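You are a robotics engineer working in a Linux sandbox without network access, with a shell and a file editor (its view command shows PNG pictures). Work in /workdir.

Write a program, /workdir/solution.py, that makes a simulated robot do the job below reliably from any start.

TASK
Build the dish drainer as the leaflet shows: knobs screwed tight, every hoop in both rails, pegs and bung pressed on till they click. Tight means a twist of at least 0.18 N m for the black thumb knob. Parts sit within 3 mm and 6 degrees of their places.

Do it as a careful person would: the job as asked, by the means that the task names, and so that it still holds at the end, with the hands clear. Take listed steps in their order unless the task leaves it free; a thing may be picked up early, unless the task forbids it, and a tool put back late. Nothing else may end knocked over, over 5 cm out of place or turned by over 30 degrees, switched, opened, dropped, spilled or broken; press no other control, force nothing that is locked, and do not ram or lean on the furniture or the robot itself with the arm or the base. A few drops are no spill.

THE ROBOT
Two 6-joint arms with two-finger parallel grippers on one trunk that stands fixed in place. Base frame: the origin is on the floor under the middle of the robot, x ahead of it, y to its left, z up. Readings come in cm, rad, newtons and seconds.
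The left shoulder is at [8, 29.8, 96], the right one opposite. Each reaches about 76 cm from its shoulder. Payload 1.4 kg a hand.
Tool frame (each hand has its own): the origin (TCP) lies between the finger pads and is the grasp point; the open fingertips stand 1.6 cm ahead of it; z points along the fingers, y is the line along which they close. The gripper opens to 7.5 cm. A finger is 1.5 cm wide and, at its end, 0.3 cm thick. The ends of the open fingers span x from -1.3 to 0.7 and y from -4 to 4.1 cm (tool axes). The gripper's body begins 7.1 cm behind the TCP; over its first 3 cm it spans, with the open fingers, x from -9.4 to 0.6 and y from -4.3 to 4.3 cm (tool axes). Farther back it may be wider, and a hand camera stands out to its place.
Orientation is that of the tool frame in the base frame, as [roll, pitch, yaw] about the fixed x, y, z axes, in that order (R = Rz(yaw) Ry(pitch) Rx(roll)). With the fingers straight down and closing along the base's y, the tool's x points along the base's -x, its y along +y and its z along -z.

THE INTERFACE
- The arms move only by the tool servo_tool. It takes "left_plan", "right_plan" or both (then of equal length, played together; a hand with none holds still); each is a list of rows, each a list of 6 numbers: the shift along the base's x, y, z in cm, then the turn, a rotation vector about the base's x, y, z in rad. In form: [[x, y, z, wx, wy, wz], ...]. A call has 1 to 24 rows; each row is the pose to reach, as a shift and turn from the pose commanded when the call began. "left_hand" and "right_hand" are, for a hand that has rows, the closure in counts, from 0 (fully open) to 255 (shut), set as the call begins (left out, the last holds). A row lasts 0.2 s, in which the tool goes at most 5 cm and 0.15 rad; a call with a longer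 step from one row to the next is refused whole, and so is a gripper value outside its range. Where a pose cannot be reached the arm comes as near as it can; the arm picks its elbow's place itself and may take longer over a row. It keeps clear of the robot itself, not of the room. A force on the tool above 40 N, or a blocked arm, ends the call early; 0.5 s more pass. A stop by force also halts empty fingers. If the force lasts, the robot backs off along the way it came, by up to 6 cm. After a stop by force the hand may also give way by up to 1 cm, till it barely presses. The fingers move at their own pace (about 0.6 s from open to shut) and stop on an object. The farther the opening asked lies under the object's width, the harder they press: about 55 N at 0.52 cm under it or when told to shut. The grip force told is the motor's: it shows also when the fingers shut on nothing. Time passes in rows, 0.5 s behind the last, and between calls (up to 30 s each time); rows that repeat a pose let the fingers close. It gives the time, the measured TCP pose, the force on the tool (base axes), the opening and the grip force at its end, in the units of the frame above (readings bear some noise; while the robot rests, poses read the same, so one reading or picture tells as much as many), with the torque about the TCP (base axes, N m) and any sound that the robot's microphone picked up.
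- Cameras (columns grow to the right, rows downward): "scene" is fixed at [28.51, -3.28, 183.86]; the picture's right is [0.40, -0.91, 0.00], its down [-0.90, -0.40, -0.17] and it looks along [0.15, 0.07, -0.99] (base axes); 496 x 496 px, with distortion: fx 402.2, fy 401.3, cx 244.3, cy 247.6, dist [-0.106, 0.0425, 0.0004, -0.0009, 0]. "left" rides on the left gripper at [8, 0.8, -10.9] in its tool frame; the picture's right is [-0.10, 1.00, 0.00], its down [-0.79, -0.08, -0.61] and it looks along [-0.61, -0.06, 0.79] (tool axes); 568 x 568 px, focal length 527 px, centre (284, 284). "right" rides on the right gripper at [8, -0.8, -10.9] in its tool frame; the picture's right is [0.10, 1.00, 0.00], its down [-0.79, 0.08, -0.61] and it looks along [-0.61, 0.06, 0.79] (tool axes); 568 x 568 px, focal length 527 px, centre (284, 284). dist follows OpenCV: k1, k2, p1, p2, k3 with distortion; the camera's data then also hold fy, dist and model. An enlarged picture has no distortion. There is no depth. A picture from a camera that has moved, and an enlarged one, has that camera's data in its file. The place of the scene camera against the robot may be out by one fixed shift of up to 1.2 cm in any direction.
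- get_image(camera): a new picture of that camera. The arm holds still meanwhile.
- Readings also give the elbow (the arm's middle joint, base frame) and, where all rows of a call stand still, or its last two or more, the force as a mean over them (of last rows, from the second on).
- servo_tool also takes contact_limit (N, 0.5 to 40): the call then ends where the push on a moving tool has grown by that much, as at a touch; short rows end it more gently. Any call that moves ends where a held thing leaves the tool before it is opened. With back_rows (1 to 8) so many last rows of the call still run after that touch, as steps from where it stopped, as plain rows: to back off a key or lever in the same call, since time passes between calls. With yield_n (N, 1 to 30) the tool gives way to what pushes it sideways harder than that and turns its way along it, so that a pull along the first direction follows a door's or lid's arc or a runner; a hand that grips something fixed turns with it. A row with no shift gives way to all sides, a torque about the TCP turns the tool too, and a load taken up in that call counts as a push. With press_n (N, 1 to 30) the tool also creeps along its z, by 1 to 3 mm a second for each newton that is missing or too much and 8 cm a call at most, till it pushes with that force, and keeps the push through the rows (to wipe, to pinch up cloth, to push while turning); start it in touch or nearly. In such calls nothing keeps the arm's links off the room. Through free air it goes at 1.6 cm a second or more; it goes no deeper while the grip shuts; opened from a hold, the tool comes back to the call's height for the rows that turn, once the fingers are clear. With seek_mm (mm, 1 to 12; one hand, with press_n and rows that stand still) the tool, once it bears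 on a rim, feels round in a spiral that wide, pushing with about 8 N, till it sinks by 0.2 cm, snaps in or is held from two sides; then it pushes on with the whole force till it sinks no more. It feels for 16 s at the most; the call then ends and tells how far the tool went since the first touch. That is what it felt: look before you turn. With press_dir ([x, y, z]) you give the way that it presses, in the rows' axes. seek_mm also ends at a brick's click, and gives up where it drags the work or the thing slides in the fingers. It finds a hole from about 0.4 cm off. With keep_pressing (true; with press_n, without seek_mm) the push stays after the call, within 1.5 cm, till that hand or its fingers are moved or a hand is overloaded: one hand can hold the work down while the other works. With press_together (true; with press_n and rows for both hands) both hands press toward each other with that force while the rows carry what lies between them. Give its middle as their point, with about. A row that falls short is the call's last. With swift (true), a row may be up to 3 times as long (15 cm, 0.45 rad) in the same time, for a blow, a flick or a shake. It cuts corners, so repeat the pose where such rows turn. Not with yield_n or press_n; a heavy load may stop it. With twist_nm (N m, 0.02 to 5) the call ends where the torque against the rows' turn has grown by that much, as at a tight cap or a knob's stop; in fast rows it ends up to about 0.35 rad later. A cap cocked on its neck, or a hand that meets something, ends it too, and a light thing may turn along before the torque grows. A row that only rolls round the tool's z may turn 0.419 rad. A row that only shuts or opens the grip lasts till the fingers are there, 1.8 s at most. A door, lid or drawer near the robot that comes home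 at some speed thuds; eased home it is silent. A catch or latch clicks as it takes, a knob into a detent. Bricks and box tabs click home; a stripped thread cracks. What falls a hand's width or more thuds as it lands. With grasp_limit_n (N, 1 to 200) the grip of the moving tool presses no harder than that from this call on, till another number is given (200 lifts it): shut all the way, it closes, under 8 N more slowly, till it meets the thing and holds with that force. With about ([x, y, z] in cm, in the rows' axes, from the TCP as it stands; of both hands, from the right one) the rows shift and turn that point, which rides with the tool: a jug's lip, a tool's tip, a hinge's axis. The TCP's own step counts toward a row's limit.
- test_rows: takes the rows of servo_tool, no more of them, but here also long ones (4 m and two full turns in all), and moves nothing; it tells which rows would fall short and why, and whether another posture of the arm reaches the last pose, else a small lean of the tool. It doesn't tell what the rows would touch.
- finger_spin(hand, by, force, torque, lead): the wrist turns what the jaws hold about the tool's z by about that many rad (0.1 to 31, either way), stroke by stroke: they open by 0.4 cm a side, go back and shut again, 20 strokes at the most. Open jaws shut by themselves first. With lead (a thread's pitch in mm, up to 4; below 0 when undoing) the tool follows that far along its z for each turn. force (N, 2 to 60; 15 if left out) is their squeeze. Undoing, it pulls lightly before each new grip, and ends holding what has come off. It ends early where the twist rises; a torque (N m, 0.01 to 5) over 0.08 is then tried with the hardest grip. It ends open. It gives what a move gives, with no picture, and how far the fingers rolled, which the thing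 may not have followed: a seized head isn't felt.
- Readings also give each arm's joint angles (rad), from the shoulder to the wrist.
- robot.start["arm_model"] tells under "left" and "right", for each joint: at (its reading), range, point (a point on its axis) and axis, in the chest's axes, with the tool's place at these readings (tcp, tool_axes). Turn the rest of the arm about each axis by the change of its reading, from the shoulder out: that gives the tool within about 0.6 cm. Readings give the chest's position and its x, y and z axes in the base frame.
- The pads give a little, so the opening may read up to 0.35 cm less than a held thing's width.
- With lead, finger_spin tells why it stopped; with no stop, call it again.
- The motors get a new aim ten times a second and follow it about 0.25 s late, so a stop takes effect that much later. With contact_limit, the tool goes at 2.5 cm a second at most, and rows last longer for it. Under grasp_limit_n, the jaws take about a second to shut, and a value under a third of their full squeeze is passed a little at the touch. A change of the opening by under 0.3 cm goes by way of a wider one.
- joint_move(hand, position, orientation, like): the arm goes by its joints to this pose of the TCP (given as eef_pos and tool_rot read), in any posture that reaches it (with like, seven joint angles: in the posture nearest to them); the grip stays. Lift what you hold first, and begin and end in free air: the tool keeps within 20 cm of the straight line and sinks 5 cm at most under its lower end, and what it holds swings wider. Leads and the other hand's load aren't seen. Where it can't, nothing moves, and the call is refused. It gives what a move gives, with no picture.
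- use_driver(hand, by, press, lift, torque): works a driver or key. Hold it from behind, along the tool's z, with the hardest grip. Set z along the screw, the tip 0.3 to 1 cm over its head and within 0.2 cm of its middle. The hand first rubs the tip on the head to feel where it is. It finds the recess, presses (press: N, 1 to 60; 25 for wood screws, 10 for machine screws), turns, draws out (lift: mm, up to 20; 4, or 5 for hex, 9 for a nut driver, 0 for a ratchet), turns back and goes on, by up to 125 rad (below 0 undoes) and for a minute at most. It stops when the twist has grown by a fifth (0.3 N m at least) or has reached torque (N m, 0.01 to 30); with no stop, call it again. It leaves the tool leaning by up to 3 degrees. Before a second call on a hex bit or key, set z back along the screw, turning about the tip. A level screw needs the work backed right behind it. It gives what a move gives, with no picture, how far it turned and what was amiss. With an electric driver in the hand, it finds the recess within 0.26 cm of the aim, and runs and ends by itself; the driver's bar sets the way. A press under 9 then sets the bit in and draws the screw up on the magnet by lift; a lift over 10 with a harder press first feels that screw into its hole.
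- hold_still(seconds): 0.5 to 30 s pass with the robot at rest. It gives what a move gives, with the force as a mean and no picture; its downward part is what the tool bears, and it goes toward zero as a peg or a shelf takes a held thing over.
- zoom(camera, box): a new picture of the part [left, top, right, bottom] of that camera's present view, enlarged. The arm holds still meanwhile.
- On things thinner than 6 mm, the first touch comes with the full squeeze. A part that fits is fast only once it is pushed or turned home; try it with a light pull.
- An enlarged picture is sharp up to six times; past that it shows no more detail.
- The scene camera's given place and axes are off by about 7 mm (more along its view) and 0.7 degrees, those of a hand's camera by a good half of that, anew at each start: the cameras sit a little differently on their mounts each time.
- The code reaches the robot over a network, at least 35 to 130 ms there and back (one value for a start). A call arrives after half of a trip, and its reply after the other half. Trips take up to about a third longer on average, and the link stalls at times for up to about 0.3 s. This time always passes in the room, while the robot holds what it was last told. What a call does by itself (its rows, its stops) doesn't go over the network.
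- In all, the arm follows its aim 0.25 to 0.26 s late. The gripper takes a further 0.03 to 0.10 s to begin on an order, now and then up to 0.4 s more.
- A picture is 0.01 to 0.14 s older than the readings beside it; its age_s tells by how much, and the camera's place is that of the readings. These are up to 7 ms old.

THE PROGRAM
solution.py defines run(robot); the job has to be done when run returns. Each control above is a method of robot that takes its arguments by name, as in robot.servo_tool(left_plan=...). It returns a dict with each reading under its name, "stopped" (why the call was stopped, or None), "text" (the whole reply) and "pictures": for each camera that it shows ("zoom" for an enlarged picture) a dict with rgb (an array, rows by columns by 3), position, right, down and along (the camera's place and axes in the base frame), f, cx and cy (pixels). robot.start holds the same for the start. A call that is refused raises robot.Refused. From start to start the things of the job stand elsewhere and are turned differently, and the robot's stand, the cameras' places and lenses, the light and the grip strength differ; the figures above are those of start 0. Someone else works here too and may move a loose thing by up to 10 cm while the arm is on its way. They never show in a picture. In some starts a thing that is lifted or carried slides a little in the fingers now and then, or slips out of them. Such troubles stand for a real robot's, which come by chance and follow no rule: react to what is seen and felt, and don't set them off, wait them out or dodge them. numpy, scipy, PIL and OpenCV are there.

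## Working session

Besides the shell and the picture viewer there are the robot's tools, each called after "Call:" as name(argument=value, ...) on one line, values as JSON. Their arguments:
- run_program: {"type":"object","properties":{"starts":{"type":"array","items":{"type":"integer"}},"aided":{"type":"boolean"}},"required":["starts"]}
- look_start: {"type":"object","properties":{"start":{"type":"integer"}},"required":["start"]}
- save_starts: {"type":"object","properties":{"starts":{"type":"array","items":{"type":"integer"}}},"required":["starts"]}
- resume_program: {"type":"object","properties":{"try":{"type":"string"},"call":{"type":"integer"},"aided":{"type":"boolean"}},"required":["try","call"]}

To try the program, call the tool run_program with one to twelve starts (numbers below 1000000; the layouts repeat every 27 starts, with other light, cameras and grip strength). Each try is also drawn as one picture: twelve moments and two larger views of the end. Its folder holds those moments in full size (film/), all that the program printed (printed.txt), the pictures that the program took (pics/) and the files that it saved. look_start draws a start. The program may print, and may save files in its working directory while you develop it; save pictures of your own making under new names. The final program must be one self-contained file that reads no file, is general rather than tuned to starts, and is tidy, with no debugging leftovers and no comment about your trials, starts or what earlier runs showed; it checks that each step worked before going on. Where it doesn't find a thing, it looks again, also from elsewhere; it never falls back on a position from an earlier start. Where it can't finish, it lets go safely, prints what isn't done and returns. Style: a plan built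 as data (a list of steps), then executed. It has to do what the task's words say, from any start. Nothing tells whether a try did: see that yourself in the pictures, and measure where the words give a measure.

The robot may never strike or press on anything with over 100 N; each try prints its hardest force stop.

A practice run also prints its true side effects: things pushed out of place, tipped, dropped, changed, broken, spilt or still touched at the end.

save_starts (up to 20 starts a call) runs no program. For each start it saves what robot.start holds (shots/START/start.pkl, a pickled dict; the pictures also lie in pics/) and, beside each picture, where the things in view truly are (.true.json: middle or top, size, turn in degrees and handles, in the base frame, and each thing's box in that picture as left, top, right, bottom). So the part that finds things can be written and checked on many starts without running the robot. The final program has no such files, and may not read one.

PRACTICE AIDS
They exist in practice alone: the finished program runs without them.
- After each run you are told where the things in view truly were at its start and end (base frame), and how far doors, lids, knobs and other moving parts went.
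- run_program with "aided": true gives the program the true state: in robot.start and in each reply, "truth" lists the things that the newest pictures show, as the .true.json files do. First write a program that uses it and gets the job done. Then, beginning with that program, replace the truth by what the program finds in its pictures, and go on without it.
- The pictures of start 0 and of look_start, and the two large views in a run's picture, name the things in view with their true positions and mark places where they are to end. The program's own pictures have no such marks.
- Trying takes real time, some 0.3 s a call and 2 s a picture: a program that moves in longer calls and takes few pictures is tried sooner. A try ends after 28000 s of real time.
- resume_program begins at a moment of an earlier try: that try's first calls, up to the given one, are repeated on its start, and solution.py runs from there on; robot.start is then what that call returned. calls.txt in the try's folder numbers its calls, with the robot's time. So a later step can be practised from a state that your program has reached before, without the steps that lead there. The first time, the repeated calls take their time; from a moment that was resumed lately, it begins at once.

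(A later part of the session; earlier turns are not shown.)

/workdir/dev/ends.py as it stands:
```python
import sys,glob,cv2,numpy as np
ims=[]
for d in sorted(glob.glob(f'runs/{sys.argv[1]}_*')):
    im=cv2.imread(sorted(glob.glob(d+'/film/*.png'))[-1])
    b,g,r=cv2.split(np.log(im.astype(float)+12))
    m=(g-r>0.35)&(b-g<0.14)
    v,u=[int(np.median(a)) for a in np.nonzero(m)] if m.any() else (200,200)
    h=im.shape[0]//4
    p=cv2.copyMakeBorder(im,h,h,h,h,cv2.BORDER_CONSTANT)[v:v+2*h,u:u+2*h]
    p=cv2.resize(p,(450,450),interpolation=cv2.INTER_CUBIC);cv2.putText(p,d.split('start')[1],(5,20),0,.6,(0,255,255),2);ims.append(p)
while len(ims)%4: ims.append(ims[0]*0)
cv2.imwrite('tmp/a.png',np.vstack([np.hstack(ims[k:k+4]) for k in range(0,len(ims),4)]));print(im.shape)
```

Call:
run_program(starts=[1034,1035,1036,1037,1038,1039,1040,1041,1042,1043,1044,1045])

```text
start 1034: the program ran to its end; ended at 2101 s after 1039 calls; force stops 0; side effects: none; picture: runs/046_start1034/film.png
truly, at the start (base frame, cm): drainer base middle [57.1, 3.0, 76.5], turned -89.0 degrees; beech rail middle [36.5, 7.7, 75.7], turned -89.0 degrees; beech rail middle [42.5, 7.8, 75.7], turned -89.0 degrees; wire hoop middle [39.5, 33.8, 80.2], turned -89.0 degrees; wire hoop middle [44.1, 33.8, 80.2], turned -89.0 degrees; wire hoop middle [48.7, 33.9, 80.2], turned -89.0 degrees; wire hoop middle [53.3, 34.0, 80.2], turned -89.0 degrees; wire hoop middle [57.9, 34.0, 80.2], turned -89.0 degrees; wire hoop middle [62.5, 34.1, 80.2], turned -89.0 degrees; cutlery cup middle [37.6, -31.0, 78.7], turned -15.0 degrees; cutlery divider middle [54.8, -22.9, 79.6], turned -73.0 degrees; black thumb knob middle [32.3, -24.2, 75.2], turned 105.0 degrees; black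 thumb knob middle [43.4, -47.0, 74.9], turned 90.0 degrees; black thumb knob middle [31.3, -9.8, 74.9], turned -12.0 degrees; black thumb knob middle [56.6, -30.5, 75.6], turned 30.0 degrees; glass peg middle [36.0, -14.2, 79.4], turned 13.0 degrees
truly, at the end (base frame, cm): drainer base middle [39.4, 0.8, 76.5], turned -92.0 degrees; beech rail middle [44.5, 6.2, 76.3], turned -92.0 degrees; beech rail middle [34.6, 6.5, 76.3], turned -92.0 degrees; wire hoop middle [39.4, -1.0, 80.4], turned 179.0 degrees; wire hoop middle [39.4, 1.9, 80.4], turned 179.0 degrees; wire hoop middle [39.6, 4.9, 80.4], turned 179.0 degrees; wire hoop middle [39.6, 8.0, 80.4], turned 179.0 degrees; wire hoop middle [39.7, 10.9, 80.4], turned 179.0 degrees; wire hoop middle [39.8, 13.9, 80.4], turned 179.0 degrees; cutlery cup middle [44.2, -13.9, 79.3], turned -17.0 degrees; cutlery divider middle [44.1, -14.0, 80.6], turned -91.0 degrees; black thumb knob middle [44.9, 17.7, 78.2], turned -134.0 degrees; black thumb knob middle [44.3, -5.3, 78.2], turned -168.0 degrees; black thumb knob middle [34.9, 18.0, 78.2], turned 46.0 degrees; black thumb knob middle [34.3, -5.0, 78.2], turned -98.0 degrees; glass peg middle [39.1, -10.0, 80.0], turned 72.0 degrees
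bring the base within reach: the left arm was stopped: stopped in row 7 (left hand): the held thing left the tool; the commanded pose is now the measured one
The dish drainer is built.

start 1035: the program ran to its end; ended at 2341 s after 1138 calls; force stops 0; side effects: none; picture: runs/046_start1035/film.png
truly, at the start (base frame, cm): drainer base middle [51.9, 4.3, 76.5], turned -90.0 degrees; beech rail middle [31.4, 9.3, 75.7], turned -90.0 degrees; beech rail middle [37.4, 9.3, 75.7], turned -90.0 degrees; wire hoop middle [34.8, 35.3, 80.2], turned -90.0 degrees; wire hoop middle [39.4, 35.3, 80.2], turned -90.0 degrees; wire hoop middle [44.0, 35.3, 80.2], turned -90.0 degrees; wire hoop middle [48.6, 35.3, 80.2], turned -90.0 degrees; wire hoop middle [53.2, 35.3, 80.2], turned -90.0 degrees; wire hoop middle [57.8, 35.3, 80.2], turned -90.0 degrees; cutlery cup middle [42.2, -28.4, 78.7], turned -179.0 degrees; cutlery divider middle [56.3, -33.9, 79.6], turned -48.0 degrees; black thumb knob middle [27.1, -41.4, 74.9], turned 160.0 degrees; black thumb knob middle [44.6, -48.1, 74.9], turned -126.0 degrees; black thumb knob middle [28.8, -17.3, 75.6], turned -133.0 degrees; black thumb knob middle [38.9, -20.8, 75.6], turned 5.0 degrees; glass peg middle [33.9, -11.0, 79.4], turned 144.0 degrees
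truly, at the end (base frame, cm): drainer base middle [38.7, 3.2, 76.5], turned -91.0 degrees; beech rail middle [43.9, 8.6, 76.3], turned -91.0 degrees; beech rail middle [33.8, 8.8, 76.3], turned -91.0 degrees; wire hoop middle [38.7, 1.3, 80.4], turned 179.0 degrees; wire hoop middle [38.8, 4.3, 80.4], turned 179.0 degrees; wire hoop middle [38.8, 7.3, 80.4], turned 179.0 degrees; wire hoop middle [38.9, 10.3, 80.4], turned 179.0 degrees; wire hoop middle [39.0, 13.3, 80.4], turned 179.0 degrees; wire hoop middle [39.0, 16.3, 80.4], turned 179.0 degrees; cutlery cup middle [43.5, -11.6, 79.3], turned -152.0 degrees; cutlery divider middle [43.4, -11.7, 80.6], turned -1.0 degrees; black thumb knob middle [43.6, -3.0, 78.2], turned -128.0 degrees; black thumb knob middle [33.6, -2.7, 78.2], turned -45.0 degrees; black thumb knob middle [34.2, 20.3, 78.2], turned -142.0 degrees; black thumb knob middle [44.2, 20.0, 78.2], turned -51.0 degrees; glass peg middle [32.6, -7.5, 80.0], turned 172.0 degrees
find the parts: a knob is not to be found
The dish drainer is built.

start 1036: the program ran to its end; ended at 2685 s after 1332 calls; force stops 0; side effects: none; picture: runs/046_start1036/film.png
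truly, at the start (base frame, cm): drainer base middle [52.0, 11.0, 76.5], turned -90.0 degrees; beech rail middle [31.5, 16.0, 75.7], turned -90.0 degrees; beech rail middle [37.5, 16.0, 75.7], turned -90.0 degrees; wire hoop middle [34.8, 42.0, 80.2], turned -90.0 degrees; wire hoop middle [39.4, 42.0, 80.2], turned -90.0 degrees; wire hoop middle [44.0, 42.0, 80.2], turned -90.0 degrees; wire hoop middle [48.6, 42.0, 80.2], turned -90.0 degrees; wire hoop middle [53.2, 42.0, 80.2], turned -90.0 degrees; wire hoop middle [57.8, 42.0, 80.2], turned -90.0 degrees; cutlery cup middle [33.7, -10.3, 78.7], turned -16.0 degrees; cutlery divider middle [48.0, -14.4, 79.6], turned -13.0 degrees; black thumb knob middle [27.0, 24.5, 75.2], turned -157.0 degrees; black thumb knob middle [48.1, -20.4, 75.6], turned -71.0 degrees; black thumb knob middle [26.1, -13.4, 74.9], turned -97.0 degrees; black thumb knob middle [28.9, -17.7, 75.6], turned -177.0 degrees; glass peg middle [41.8, -16.2, 79.4], turned 94.0 degrees
truly, at the end (base frame, cm): drainer base middle [41.0, 12.3, 76.5], turned -91.0 degrees; beech rail middle [36.2, 17.9, 76.3], turned -91.0 degrees; beech rail middle [46.1, 17.7, 76.3], turned -91.0 degrees; wire hoop middle [41.0, 10.4, 80.4], turned 179.0 degrees; wire hoop middle [41.1, 13.4, 80.4], turned 179.0 degrees; wire hoop middle [41.1, 16.2, 80.4], turned 179.0 degrees; wire hoop middle [41.1, 19.4, 80.4], turned 179.0 degrees; wire hoop middle [41.3, 22.4, 80.4], turned 179.0 degrees; wire hoop middle [41.3, 25.3, 80.4], turned 179.0 degrees; cutlery cup middle [45.9, -2.5, 79.3], turned -31.0 degrees; cutlery divider middle [45.9, -2.5, 80.6], turned -1.0 degrees; black thumb knob middle [46.4, 29.2, 78.2], turned -24.0 degrees; black thumb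 knob middle [35.9, 6.4, 78.2], turned 78.0 degrees; black thumb knob middle [36.4, 29.4, 78.2], turned 149.0 degrees; black thumb knob middle [45.9, 6.2, 78.2], turned -103.0 degrees; glass peg middle [40.8, 1.5, 80.0], turned 123.0 degrees
The dish drainer is built.

start 1037: the program ran to its end; ended at 2125 s after 1044 calls; force stops 0; side effects: none; picture: runs/046_start1037/film.png
truly, at the start (base frame, cm): drainer base middle [52.0, 6.0, 76.5], turned -90.0 degrees; beech rail middle [31.5, 11.0, 75.7], turned -90.0 degrees; beech rail middle [37.5, 11.0, 75.7], turned -90.0 degrees; wire hoop middle [34.8, 37.0, 80.2], turned -90.0 degrees; wire hoop middle [39.4, 37.0, 80.2], turned -90.0 degrees; wire hoop middle [44.0, 37.0, 80.2], turned -90.0 degrees; wire hoop middle [48.6, 37.0, 80.2], turned -90.0 degrees; wire hoop middle [53.2, 37.0, 80.2], turned -90.0 degrees; wire hoop middle [57.8, 37.0, 80.2], turned -90.0 degrees; cutlery cup middle [50.1, -41.8, 78.0], turned 39.0 degrees; cutlery divider middle [48.7, -23.1, 79.6], turned -105.0 degrees; black thumb knob middle [41.4, -28.8, 75.6], turned -76.0 degrees; black thumb knob middle [35.4, -30.2, 75.6], turned 100.0 degrees; black thumb knob middle [36.3, -39.8, 74.9], turned -61.0 degrees; black thumb knob middle [26.9, 1.2, 75.2], turned -83.0 degrees; glass peg middle [32.7, -15.5, 79.4], turned -120.0 degrees
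truly, at the end (base frame, cm): drainer base middle [36.5, 0.8, 76.5], turned -93.0 degrees; beech rail middle [41.7, 6.1, 76.3], turned -93.0 degrees; beech rail middle [31.8, 6.5, 76.3], turned -93.0 degrees; wire hoop middle [36.5, -1.1, 80.4], turned 178.0 degrees; wire hoop middle [36.6, 1.9, 80.4], turned 178.0 degrees; wire hoop middle [36.7, 4.9, 80.4], turned 178.0 degrees; wire hoop middle [36.9, 7.7, 80.4], turned 177.0 degrees; wire hoop middle [37.0, 10.9, 80.4], turned 177.0 degrees; wire hoop middle [37.2, 13.9, 80.4], turned 178.0 degrees; cutlery cup middle [41.0, -14.1, 79.3], turned 83.0 degrees; cutlery divider middle [40.9, -14.1, 80.6], turned -93.0 degrees; black thumb knob middle [31.2, -5.0, 78.2], turned -42.0 degrees; black thumb knob middle [32.3, 18.0, 78.2], turned 156.0 degrees; black thumb knob middle [41.2, -5.4, 78.2], turned -36.0 degrees; black thumb knob middle [42.3, 17.5, 78.2], turned -74.0 degrees; glass peg middle [30.2, -9.7, 80.0], turned -76.0 degrees
The dish drainer is built.

start 1038: the program ran to its end; ended at 1898 s after 962 calls; force stops 0; side effects: none; picture: runs/046_start1038/film.png
truly, at the start (base frame, cm): drainer base middle [52.2, 7.5, 76.5], turned -90.0 degrees; beech rail middle [30.2, 17.4, 75.7], turned 100.0 degrees; beech rail middle [37.8, 12.5, 75.7], turned -90.0 degrees; wire hoop middle [35.2, 38.5, 80.2], turned -90.0 degrees; wire hoop middle [39.8, 38.5, 80.2], turned -90.0 degrees; wire hoop middle [44.4, 38.5, 80.2], turned -90.0 degrees; wire hoop middle [49.0, 38.5, 80.2], turned -90.0 degrees; wire hoop middle [53.6, 38.5, 80.2], turned -90.0 degrees; wire hoop middle [58.2, 38.4, 80.2], turned -90.0 degrees; cutlery cup middle [61.8, -29.7, 78.7],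 turned 13.0 degrees; cutlery divider middle [43.7, -27.7, 79.6], turned 11.0 degrees; black thumb knob middle [51.8, -18.5, 75.6], turned -103.0 degrees; black thumb knob middle [36.1, -25.0, 75.6], turned -38.0 degrees; black thumb knob middle [25.9, -26.4, 74.9], turned -110.0 degrees; black thumb knob middle [43.0, -42.3, 74.9], turned 29.0 degrees; glass peg middle [52.8, -36.0, 78.7], turned -146.0 degrees
truly, at the end (base frame, cm): drainer base middle [36.5, 3.5, 76.5], turned -93.0 degrees; beech rail middle [31.7, 9.3, 76.3], turned 87.0 degrees; beech rail middle [41.7, 8.8, 76.3], turned -93.0 degrees; wire hoop middle [36.4, 1.7, 80.4], turned 178.0 degrees; wire hoop middle [36.5, 4.6, 80.4], turned 178.0 degrees; wire hoop middle [36.6, 7.4, 80.4], turned 178.0 degrees; wire hoop middle [36.8, 10.7, 80.4], turned 178.0 degrees; wire hoop middle [36.9, 13.6, 80.4], turned 177.0 degrees; wire hoop middle [37.0, 16.5, 80.4], turned 177.0 degrees; cutlery cup middle [41.0, -11.3, 79.3], turned 29.0 degrees; cutlery divider middle [40.9, -11.4, 80.6], turned 88.0 degrees; black thumb knob middle [31.2, -2.2, 78.2], turned -70.0 degrees; black thumb knob middle [32.3, 20.7, 78.2], turned -153.0 degrees; black thumb knob middle [42.3, 20.3, 78.2], turned -96.0 degrees; black thumb knob middle [41.2, -2.7, 78.2], turned 134.0 degrees; glass peg middle [30.2, -7.0, 80.0], turned -73.0 degrees
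mount cup 1: the right arm was stopped: stopped in row 9 (right hand): the held thing left the tool; the commanded pose is now the measured one
mount cup 1: the cup has moved
The dish drainer is built.

start 1039: the program ran to its end; ended at 2143 s after 1072 calls; force stops 0; side effects: none; picture: runs/046_start1039/film.png
truly, at the start (base frame, cm): drainer base middle [56.1, 5.2, 76.5], turned -89.0 degrees; beech rail middle [35.5, 9.9, 75.7], turned -89.0 degrees; beech rail middle [41.5, 10.0, 75.7], turned -89.0 degrees; wire hoop middle [38.5, 35.9, 80.2], turned -89.0 degrees; wire hoop middle [43.1, 36.0, 80.2], turned -89.0 degrees; wire hoop middle [47.7, 36.0, 80.2], turned -89.0 degrees; wire hoop middle [52.3, 36.1, 80.2], turned -89.0 degrees; wire hoop middle [56.9, 36.2, 80.2], turned -89.0 degrees; wire hoop middle [61.5, 36.2, 80.2], turned -89.0 degrees; cutlery cup middle [63.8, -21.6, 78.7], turned -89.0 degrees; cutlery divider middle [54.8, -28.8, 79.6], turned 17.0 degrees; black thumb knob middle [30.7, -16.7, 74.9], turned -120.0 degrees; black thumb knob middle [51.6, -43.5, 74.9], turned -48.0 degrees; black thumb knob middle [30.9, -27.2, 75.3], turned -99.0 degrees; black thumb knob middle [45.6, -25.2, 75.6], turned -42.0 degrees; glass peg middle [65.3, -31.4, 79.4], turned 67.0 degrees
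truly, at the end (base frame, cm): drainer base middle [42.0, -2.1, 76.5], turned -94.0 degrees; beech rail middle [37.4, 3.7, 76.3], turned -94.0 degrees; beech rail middle [47.3, 3.1, 76.3], turned -94.0 degrees; wire hoop middle [41.9, -4.0, 80.4], turned 177.0 degrees; wire hoop middle [42.0, -1.1, 80.4], turned 177.0 degrees; wire hoop middle [42.3, 2.0, 80.4], turned 177.0 degrees; wire hoop middle [42.5, 5.0, 80.4], turned 177.0 degrees; wire hoop middle [42.7, 8.1, 80.4], turned 176.0 degrees; wire hoop middle [42.9, 11.1, 80.4], turned 176.0 degrees; cutlery cup middle [46.1, -17.0, 79.3], turned -150.0 degrees; cutlery divider middle [46.2, -17.1, 80.6], turned -4.0 degrees; black thumb knob middle [38.2, 15.2, 78.2], turned -31.0 degrees; black thumb knob middle [36.6, -7.8, 78.2], turned 50.0 degrees; black thumb knob middle [46.6, -8.5, 78.2], turned 78.0 degrees; black thumb knob middle [48.1, 14.5, 78.2], turned -33.0 degrees; glass peg middle [35.5, -12.5, 80.0], turned 139.0 degrees
mount knob 1: the fingers met something on their way to the knob
The dish drainer is built.

start 1040: the program ran to its end; ended at 2179 s after 1067 calls; force stops 0; side effects: none; picture: runs/046_start1040/film.png
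truly, at the start (base frame, cm): drainer base middle [56.7, -2.7, 76.5], turned -89.0 degrees; beech rail middle [36.1, 1.9, 75.7], turned -89.0 degrees; beech rail middle [42.1, 2.0, 75.7], turned -89.0 degrees; wire hoop middle [38.9, 27.9, 80.2], turned -89.0 degrees; wire hoop middle [43.5, 28.0, 80.2], turned -89.0 degrees; wire hoop middle [48.1, 28.1, 80.2], turned -89.0 degrees; wire hoop middle [52.7, 28.2, 80.2], turned -89.0 degrees; wire hoop middle [57.3, 28.3, 80.2], turned -89.0 degrees; wire hoop middle [61.9, 28.4, 80.2], turned -89.0 degrees; cutlery cup middle [69.2, -36.8, 78.7], turned -7.0 degrees; cutlery divider middle [57.9, -53.4, 78.9], turned -107.0 degrees; black thumb knob middle [45.2, -41.5, 75.6], turned 93.0 degrees; black thumb knob middle [39.2, -25.4, 75.6], turned 39.0 degrees; black thumb knob middle [41.1, -53.3, 74.9], turned 19.0 degrees; black thumb knob middle [31.7, -29.1, 74.9], turned -18.0 degrees; glass peg middle [38.2, -16.7, 79.4], turned 173.0 degrees
truly, at the end (base frame, cm): drainer base middle [42.4, -4.1, 76.5], turned -90.0 degrees; beech rail middle [47.4, 1.4, 76.3], turned -90.0 degrees; beech rail middle [37.4, 1.4, 76.3], turned -90.0 degrees; wire hoop middle [42.4, -6.1, 80.4], turned -179.0 degrees; wire hoop middle [42.4, -3.0, 80.4], turned -179.0 degrees; wire hoop middle [42.4, 0.0, 80.4], turned -179.0 degrees; wire hoop middle [42.4, 3.0, 80.4], turned -179.0 degrees; wire hoop middle [42.4, 6.0, 80.4], turned -179.0 degrees; wire hoop middle [42.4, 9.1, 80.4], turned -180.0 degrees; cutlery cup middle [47.6, -18.7, 79.3], turned 49.0 degrees; cutlery divider middle [47.5, -18.7, 80.6], turned -89.0 degrees; black thumb knob middle [47.4, -10.1, 78.2], turned -90.0 degrees; black thumb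 knob middle [37.4, 12.9, 78.2], turned -135.0 degrees; black thumb knob middle [37.4, -10.1, 78.2], turned 130.0 degrees; black thumb knob middle [47.4, 12.9, 78.2], turned -2.0 degrees; glass peg middle [42.4, -14.9, 80.0], turned -157.0 degrees
The dish drainer is built.

start 1041: the program ran to its end; ended at 1961 s after 1004 calls; force stops 0; side effects: none; picture: runs/046_start1041/film.png
truly, at the start (base frame, cm): drainer base middle [52.0, 11.0, 76.5], turned -90.0 degrees; beech rail middle [31.5, 16.0, 75.7], turned -90.0 degrees; beech rail middle [37.7, 7.6, 75.7], turned 93.0 degrees; wire hoop middle [34.8, 42.0, 80.2], turned -90.0 degrees; wire hoop middle [39.4, 42.0, 80.2], turned -90.0 degrees; wire hoop middle [44.0, 42.0, 80.2], turned -90.0 degrees; wire hoop middle [48.6, 42.0, 80.2], turned -90.0 degrees; wire hoop middle [53.2, 42.0, 80.2], turned -90.0 degrees; wire hoop middle [57.8, 42.0, 80.2], turned -90.0 degrees; cutlery cup middle [65.7, -17.5, 78.4], turned 96.0 degrees; cutlery divider middle [52.7, -35.1, 78.9], turned -139.0 degrees; black thumb knob middle [28.4, -25.1, 75.6], turned 161.0 degrees; black thumb knob middle [40.9, -29.8, 75.6], turned -20.0 degrees; black thumb knob middle [34.0, -14.5, 75.6], turned 173.0 degrees; black thumb knob middle [28.2, -15.3, 75.6], turned 138.0 degrees; glass peg middle [51.2, -20.7, 79.4], turned -98.0 degrees
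truly, at the end (base frame, cm): drainer base middle [36.5, 9.4, 76.5], turned -93.0 degrees; beech rail middle [31.8, 15.1, 76.3], turned -93.0 degrees; beech rail middle [41.8, 14.7, 76.3], turned 87.0 degrees; wire hoop middle [36.5, 7.4, 80.4], turned 178.0 degrees; wire hoop middle [36.6, 10.5, 80.4], turned 178.0 degrees; wire hoop middle [36.7, 13.5, 80.4], turned 178.0 degrees; wire hoop middle [36.9, 16.4, 80.4], turned 178.0 degrees; wire hoop middle [37.0, 19.5, 80.4], turned 178.0 degrees; wire hoop middle [37.1, 22.5, 80.4], turned 178.0 degrees; cutlery cup middle [41.0, -5.5, 79.3], turned 120.0 degrees; cutlery divider middle [40.9, -5.5, 80.6], turned -92.0 degrees; black thumb knob middle [41.2, 3.2, 78.2], turned -68.0 degrees; black thumb knob middle [31.3, 3.6, 78.2], turned 115.0 degrees; black thumb knob middle [32.3, 26.6, 78.2], turned 160.0 degrees; black thumb knob middle [42.3, 26.2, 78.2], turned 109.0 degrees; glass peg middle [30.0, -6.8, 80.0], turned -41.0 degrees
The dish drainer is built.

start 1042: the program ran to its end; ended at 2518 s after 1172 calls; force stops 0; side effects: none; picture: runs/046_start1042/film.png
truly, at the start (base frame, cm): drainer base middle [52.1, -1.0, 76.5], turned -90.0 degrees; beech rail middle [31.6, 3.9, 75.7], turned -90.0 degrees; beech rail middle [37.6, 3.9, 75.7], turned -90.0 degrees; wire hoop middle [34.9, 29.9, 80.2], turned -90.0 degrees; wire hoop middle [39.5, 29.9, 80.2], turned -90.0 degrees; wire hoop middle [44.1, 30.0, 80.2], turned -90.0 degrees; wire hoop middle [48.7, 30.0, 80.2], turned -90.0 degrees; wire hoop middle [53.3, 30.0, 80.2], turned -90.0 degrees; wire hoop middle [57.9, 30.0, 80.2], turned -90.0 degrees; cutlery cup middle [49.6, -26.4, 78.7],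 turned -14.0 degrees; cutlery divider middle [43.7, -47.2, 75.9], turned 28.0 degrees; black thumb knob middle [26.5, -1.4, 74.9], turned 144.0 degrees; black thumb knob middle [26.4, -34.9, 75.3], turned 93.0 degrees; black thumb knob middle [29.5, -23.5, 75.6], turned -162.0 degrees; black thumb knob middle [28.8, -17.2, 75.6], turned -171.0 degrees; glass peg middle [33.9, -35.5, 79.4], turned -90.0 degrees
truly, at the end (base frame, cm): drainer base middle [41.1, -5.0, 76.5], turned -91.0 degrees; beech rail middle [36.2, 0.6, 76.3], turned -91.0 degrees; beech rail middle [46.2, 0.5, 76.3], turned -91.0 degrees; wire hoop middle [41.1, -6.9, 80.4], turned 180.0 degrees; wire hoop middle [41.1, -3.9, 80.4], turned 180.0 degrees; wire hoop middle [41.2, -0.9, 80.4], turned 180.0 degrees; wire hoop middle [41.2, 2.2, 80.4], turned 180.0 degrees; wire hoop middle [41.2, 5.1, 80.4], turned 180.0 degrees; wire hoop middle [41.2, 7.9, 80.4], turned 180.0 degrees; cutlery cup middle [46.2, -19.6, 79.3], turned 16.0 degrees; cutlery divider middle [46.1, -19.6, 80.6], turned 90.0 degrees; black thumb knob middle [46.3, 11.9, 78.2], turned -94.0 degrees; black thumb knob middle [46.1, -11.1, 78.2], turned -24.0 degrees; black thumb knob middle [36.3, 12.0, 78.2], turned 69.0 degrees; black thumb knob middle [36.1, -11.0, 78.2], turned -105.0 degrees; glass peg middle [41.0, -15.8, 80.0], turned -32.0 degrees
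The dish drainer is built.

start 1043: the program ran to its end; ended at 2946 s after 1488 calls; force stops 0; side effects: none; picture: runs/046_start1043/film.png
truly, at the start (base frame, cm): drainer base middle [52.3, -4.2, 76.5], turned -90.0 degrees; beech rail middle [31.8, 0.8, 75.7], turned -90.0 degrees; beech rail middle [37.8, 0.8, 75.7], turned -90.0 degrees; wire hoop middle [35.2, 26.8, 80.2], turned -90.0 degrees; wire hoop middle [39.8, 26.8, 80.2], turned -90.0 degrees; wire hoop middle [44.4, 26.8, 80.2], turned -90.0 degrees; wire hoop middle [49.0, 26.8, 80.2], turned -90.0 degrees; wire hoop middle [53.6, 26.8, 80.2], turned -90.0 degrees; wire hoop middle [58.2, 26.7, 80.2], turned -90.0 degrees; cutlery cup middle [56.0, -31.8, 78.7], turned -120.0 degrees; cutlery divider middle [59.0, -42.2, 79.6], turned 50.0 degrees; black thumb knob middle [41.9, -27.1, 75.6], turned 25.0 degrees; black thumb knob middle [28.6, -40.2, 75.6], turned -24.0 degrees; black thumb knob middle [30.1, -27.2, 75.6], turned -68.0 degrees; black thumb knob middle [45.1, -46.2, 75.3], turned 173.0 degrees; glass peg middle [36.6, -45.0, 79.4], turned 38.0 degrees
truly, at the end (base frame, cm): drainer base middle [39.0, -9.0, 76.5], turned -91.0 degrees; beech rail middle [34.1, -3.4, 76.3], turned -91.0 degrees; beech rail middle [44.1, -3.5, 76.3], turned 89.0 degrees; wire hoop middle [39.0, -10.9, 80.4], turned 179.0 degrees; wire hoop middle [39.1, -7.9, 80.4], turned 179.0 degrees; wire hoop middle [39.1, -4.9, 80.4], turned 179.0 degrees; wire hoop middle [39.2, -1.9, 80.4], turned 179.0 degrees; wire hoop middle [39.1, 1.1, 80.4], turned 179.0 degrees; wire hoop middle [39.2, 4.2, 80.4], turned 179.0 degrees; cutlery cup middle [44.0, -23.6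, 79.3], turned 98.0 degrees; cutlery divider middle [40.5, -34.4, 79.6], turned 90.0 degrees; black thumb knob middle [44.3, 8.0, 78.2], turned -144.0 degrees; black thumb knob middle [34.3, 8.1, 78.2], turned 149.0 degrees; black thumb knob middle [43.9, -15.0, 78.2], turned -37.0 degrees; black thumb knob middle [33.9, -14.9, 78.2], turned -114.0 degrees; glass peg middle [36.6, -45.0, 79.4], turned 38.0 degrees
mount rail 1: the rail does not go down
mount divider 1: the divider does not go in
mount divider 1: the divider does not go in
mount divider 1: the divider does not go in
mount divider 1: the divider does not go in
mount divider 1: the divider does not go in
mount divider 1: the divider does not go in
mount divider 1: the divider does not go in
mount divider 1: the divider does not go in
Not done: mount divider 1, mount peg 1, mount peg 2, mount peg 3

start 1044: the program ran to its end; ended at 1996 s after 1012 calls; force stops 0; side effects: none; picture: runs/046_start1044/film.png
truly, at the start (base frame, cm): drainer base middle [51.8, -2.3, 76.5], turned -88.0 degrees; beech rail middle [31.2, 1.9, 75.7], turned -88.0 degrees; beech rail middle [37.2, 2.1, 75.7], turned -88.0 degrees; wire hoop middle [33.6, 28.0, 80.2], turned -88.0 degrees; wire hoop middle [38.2, 28.2, 80.2], turned -88.0 degrees; wire hoop middle [42.8, 28.4, 80.2], turned -88.0 degrees; wire hoop middle [47.3, 28.5, 80.2], turned -88.0 degrees; wire hoop middle [51.9, 28.7, 80.2], turned -88.0 degrees; wire hoop middle [56.5, 28.8, 80.2], turned -88.0 degrees; cutlery cup middle [62.6, -37.7, 78.7], turned 15.0 degrees; cutlery divider middle [54.2, -37.7, 79.6], turned 177.0 degrees; black thumb knob middle [33.2, -22.4, 75.6], turned -62.0 degrees; black thumb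 knob middle [35.0, -43.3, 75.6], turned -61.0 degrees; black thumb knob middle [26.6, -2.8, 75.0], turned 163.0 degrees; glass peg middle [30.5, -28.7, 79.4], turned 83.0 degrees; glass peg middle [47.3, -52.5, 78.7], turned 125.0 degrees
truly, at the end (base frame, cm): drainer base middle [43.8, -5.2, 76.5], turned -88.0 degrees; beech rail middle [38.6, 0.1, 76.3], turned -88.0 degrees; beech rail middle [48.6, 0.5, 76.3], turned -88.0 degrees; wire hoop middle [43.8, -7.3, 80.4], turned -178.0 degrees; wire hoop middle [43.8, -4.1, 80.4], turned -178.0 degrees; wire hoop middle [43.7, -1.1, 80.4], turned -178.0 degrees; wire hoop middle [43.6, 1.9, 80.4], turned -178.0 degrees; wire hoop middle [43.5, 4.9, 80.4], turned -178.0 degrees; wire hoop middle [43.4, 7.9, 80.4], turned -178.0 degrees; cutlery cup middle [49.5, -19.7, 79.3], turned 48.0 degrees; cutlery divider middle [49.4, -19.7, 80.6], turned -177.0 degrees; black thumb knob middle [38.2, 11.6, 78.2], turned 3.0 degrees; black thumb knob middle [49.0, -11.0, 78.2], turned 87.0 degrees; black thumb knob middle [39.0, -11.4, 78.2], turned -93.0 degrees; black thumb knob middle [48.2, 11.9, 78.2], turned 155.0 degrees; glass peg middle [44.2, -16.0, 80.0], turned 130.0 degrees
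The dish drainer is built.

start 1045: the program ran to its end; ended at 2218 s after 1150 calls; force stops 0; side effects: none; picture: runs/046_start1045/film.png
truly, at the start (base frame, cm): drainer base middle [57.1, 14.0, 76.5], turned -93.0 degrees; beech rail middle [36.3, 17.6, 75.7], turned -90.0 degrees; beech rail middle [42.3, 17.6, 75.7], turned -90.0 degrees; wire hoop middle [39.8, 43.6, 80.2], turned -90.0 degrees; wire hoop middle [44.4, 43.6, 80.2], turned -90.0 degrees; wire hoop middle [49.0, 43.6, 80.2], turned -90.0 degrees; wire hoop middle [53.6, 43.6, 80.2], turned -90.0 degrees; wire hoop middle [58.2, 43.5, 80.2], turned -90.0 degrees; wire hoop middle [62.8, 43.5, 80.2], turned -90.0 degrees; cutlery cup middle [37.6, -0.1, 78.7], turned 78.0 degrees; cutlery divider middle [56.0, -24.2, 79.6], turned -2.0 degrees; black thumb knob middle [31.1, -5.0, 74.9], turned -41.0 degrees; black thumb knob middle [42.4, -20.5, 75.6], turned 174.0 degrees; black thumb knob middle [38.4, -27.8, 75.6], turned -74.0 degrees; black thumb knob middle [30.5, 12.1, 75.3], turned 71.0 degrees; glass peg middle [36.9, -11.2, 79.4], turned 10.0 degrees
truly, at the end (base frame, cm): drainer base middle [40.8, 13.5, 76.5], turned -94.0 degrees; beech rail middle [36.2, 19.4, 76.3], turned -94.0 degrees; beech rail middle [46.2, 18.7, 76.3], turned -94.0 degrees; wire hoop middle [40.7, 11.5, 80.4], turned 176.0 degrees; wire hoop middle [40.9, 14.6, 80.4], turned 176.0 degrees; wire hoop middle [41.1, 17.7, 80.4], turned 176.0 degrees; wire hoop middle [41.3, 20.7, 80.4], turned 176.0 degrees; wire hoop middle [41.6, 23.8, 80.4], turned 176.0 degrees; wire hoop middle [41.7, 26.4, 80.4], turned 175.0 degrees; cutlery cup middle [44.9, -1.5, 79.3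], turned 85.0 degrees; cutlery divider middle [44.8, -1.6, 80.6], turned -4.0 degrees; black thumb knob middle [35.4, 7.9, 78.2], turned 97.0 degrees; black thumb knob middle [37.1, 30.9, 78.2], turned 144.0 degrees; black thumb knob middle [45.4, 7.2, 78.2], turned 81.0 degrees; black thumb knob middle [47.1, 30.1, 78.2], turned 106.0 degrees; glass peg middle [40.0, 2.8, 80.0], turned 20.0 degrees
The dish drainer is built.
```

```bash
cd /workdir && python dev/ends.py 046; ls runs/046_start1043; cat runs/046_start1043/printed.txt; ls runs/046_start1043/pics | wc -l; wc -l src/*.py; ls dev
```

```text
(400, 640, 3)
calls.txt
film
film.png
pics
printed.txt
solution.py
mount rail 1: the rail does not go down
mount divider 1: the divider does not go in
mount divider 1: the divider does not go in
mount divider 1: the divider does not go in
mount divider 1: the divider does not go in
mount divider 1: the divider does not go in
mount divider 1: the divider does not go in
mount divider 1: the divider does not go in
mount divider 1: the divider does not go in
Not done: mount divider 1, mount peg 1, mount peg 2, mount peg 3
740
   157 src/a_geometry.py
   277 src/b_vision.py
   245 src/c_parts.py
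   249 src/d_arm.py
   500 src/e_bench.py
   557 src/f_handling.py
   441 src/g_building.py
  2426 total
at.py
base.py
bias.py
cover.py
cpdrift.py
draw.py
drift.py
ed.py
ends.py
enters.py
harness.py
hoops.py
inv.py
jumps.py
l.sh
lg.sh
lib.py
m_base.py
m_close.py
m_rest.py
m_seated.py
measure.py
ml.sh
mock.py
mont.py
mv.py
off.py
old
over.py
pp.py
resurvey.py
seated.py
show.py
survey_err.py
t.py
t_stock.py
t_survey.py
t_track.py
t_two.py
things.py
tr.py
util.py
why.py
```

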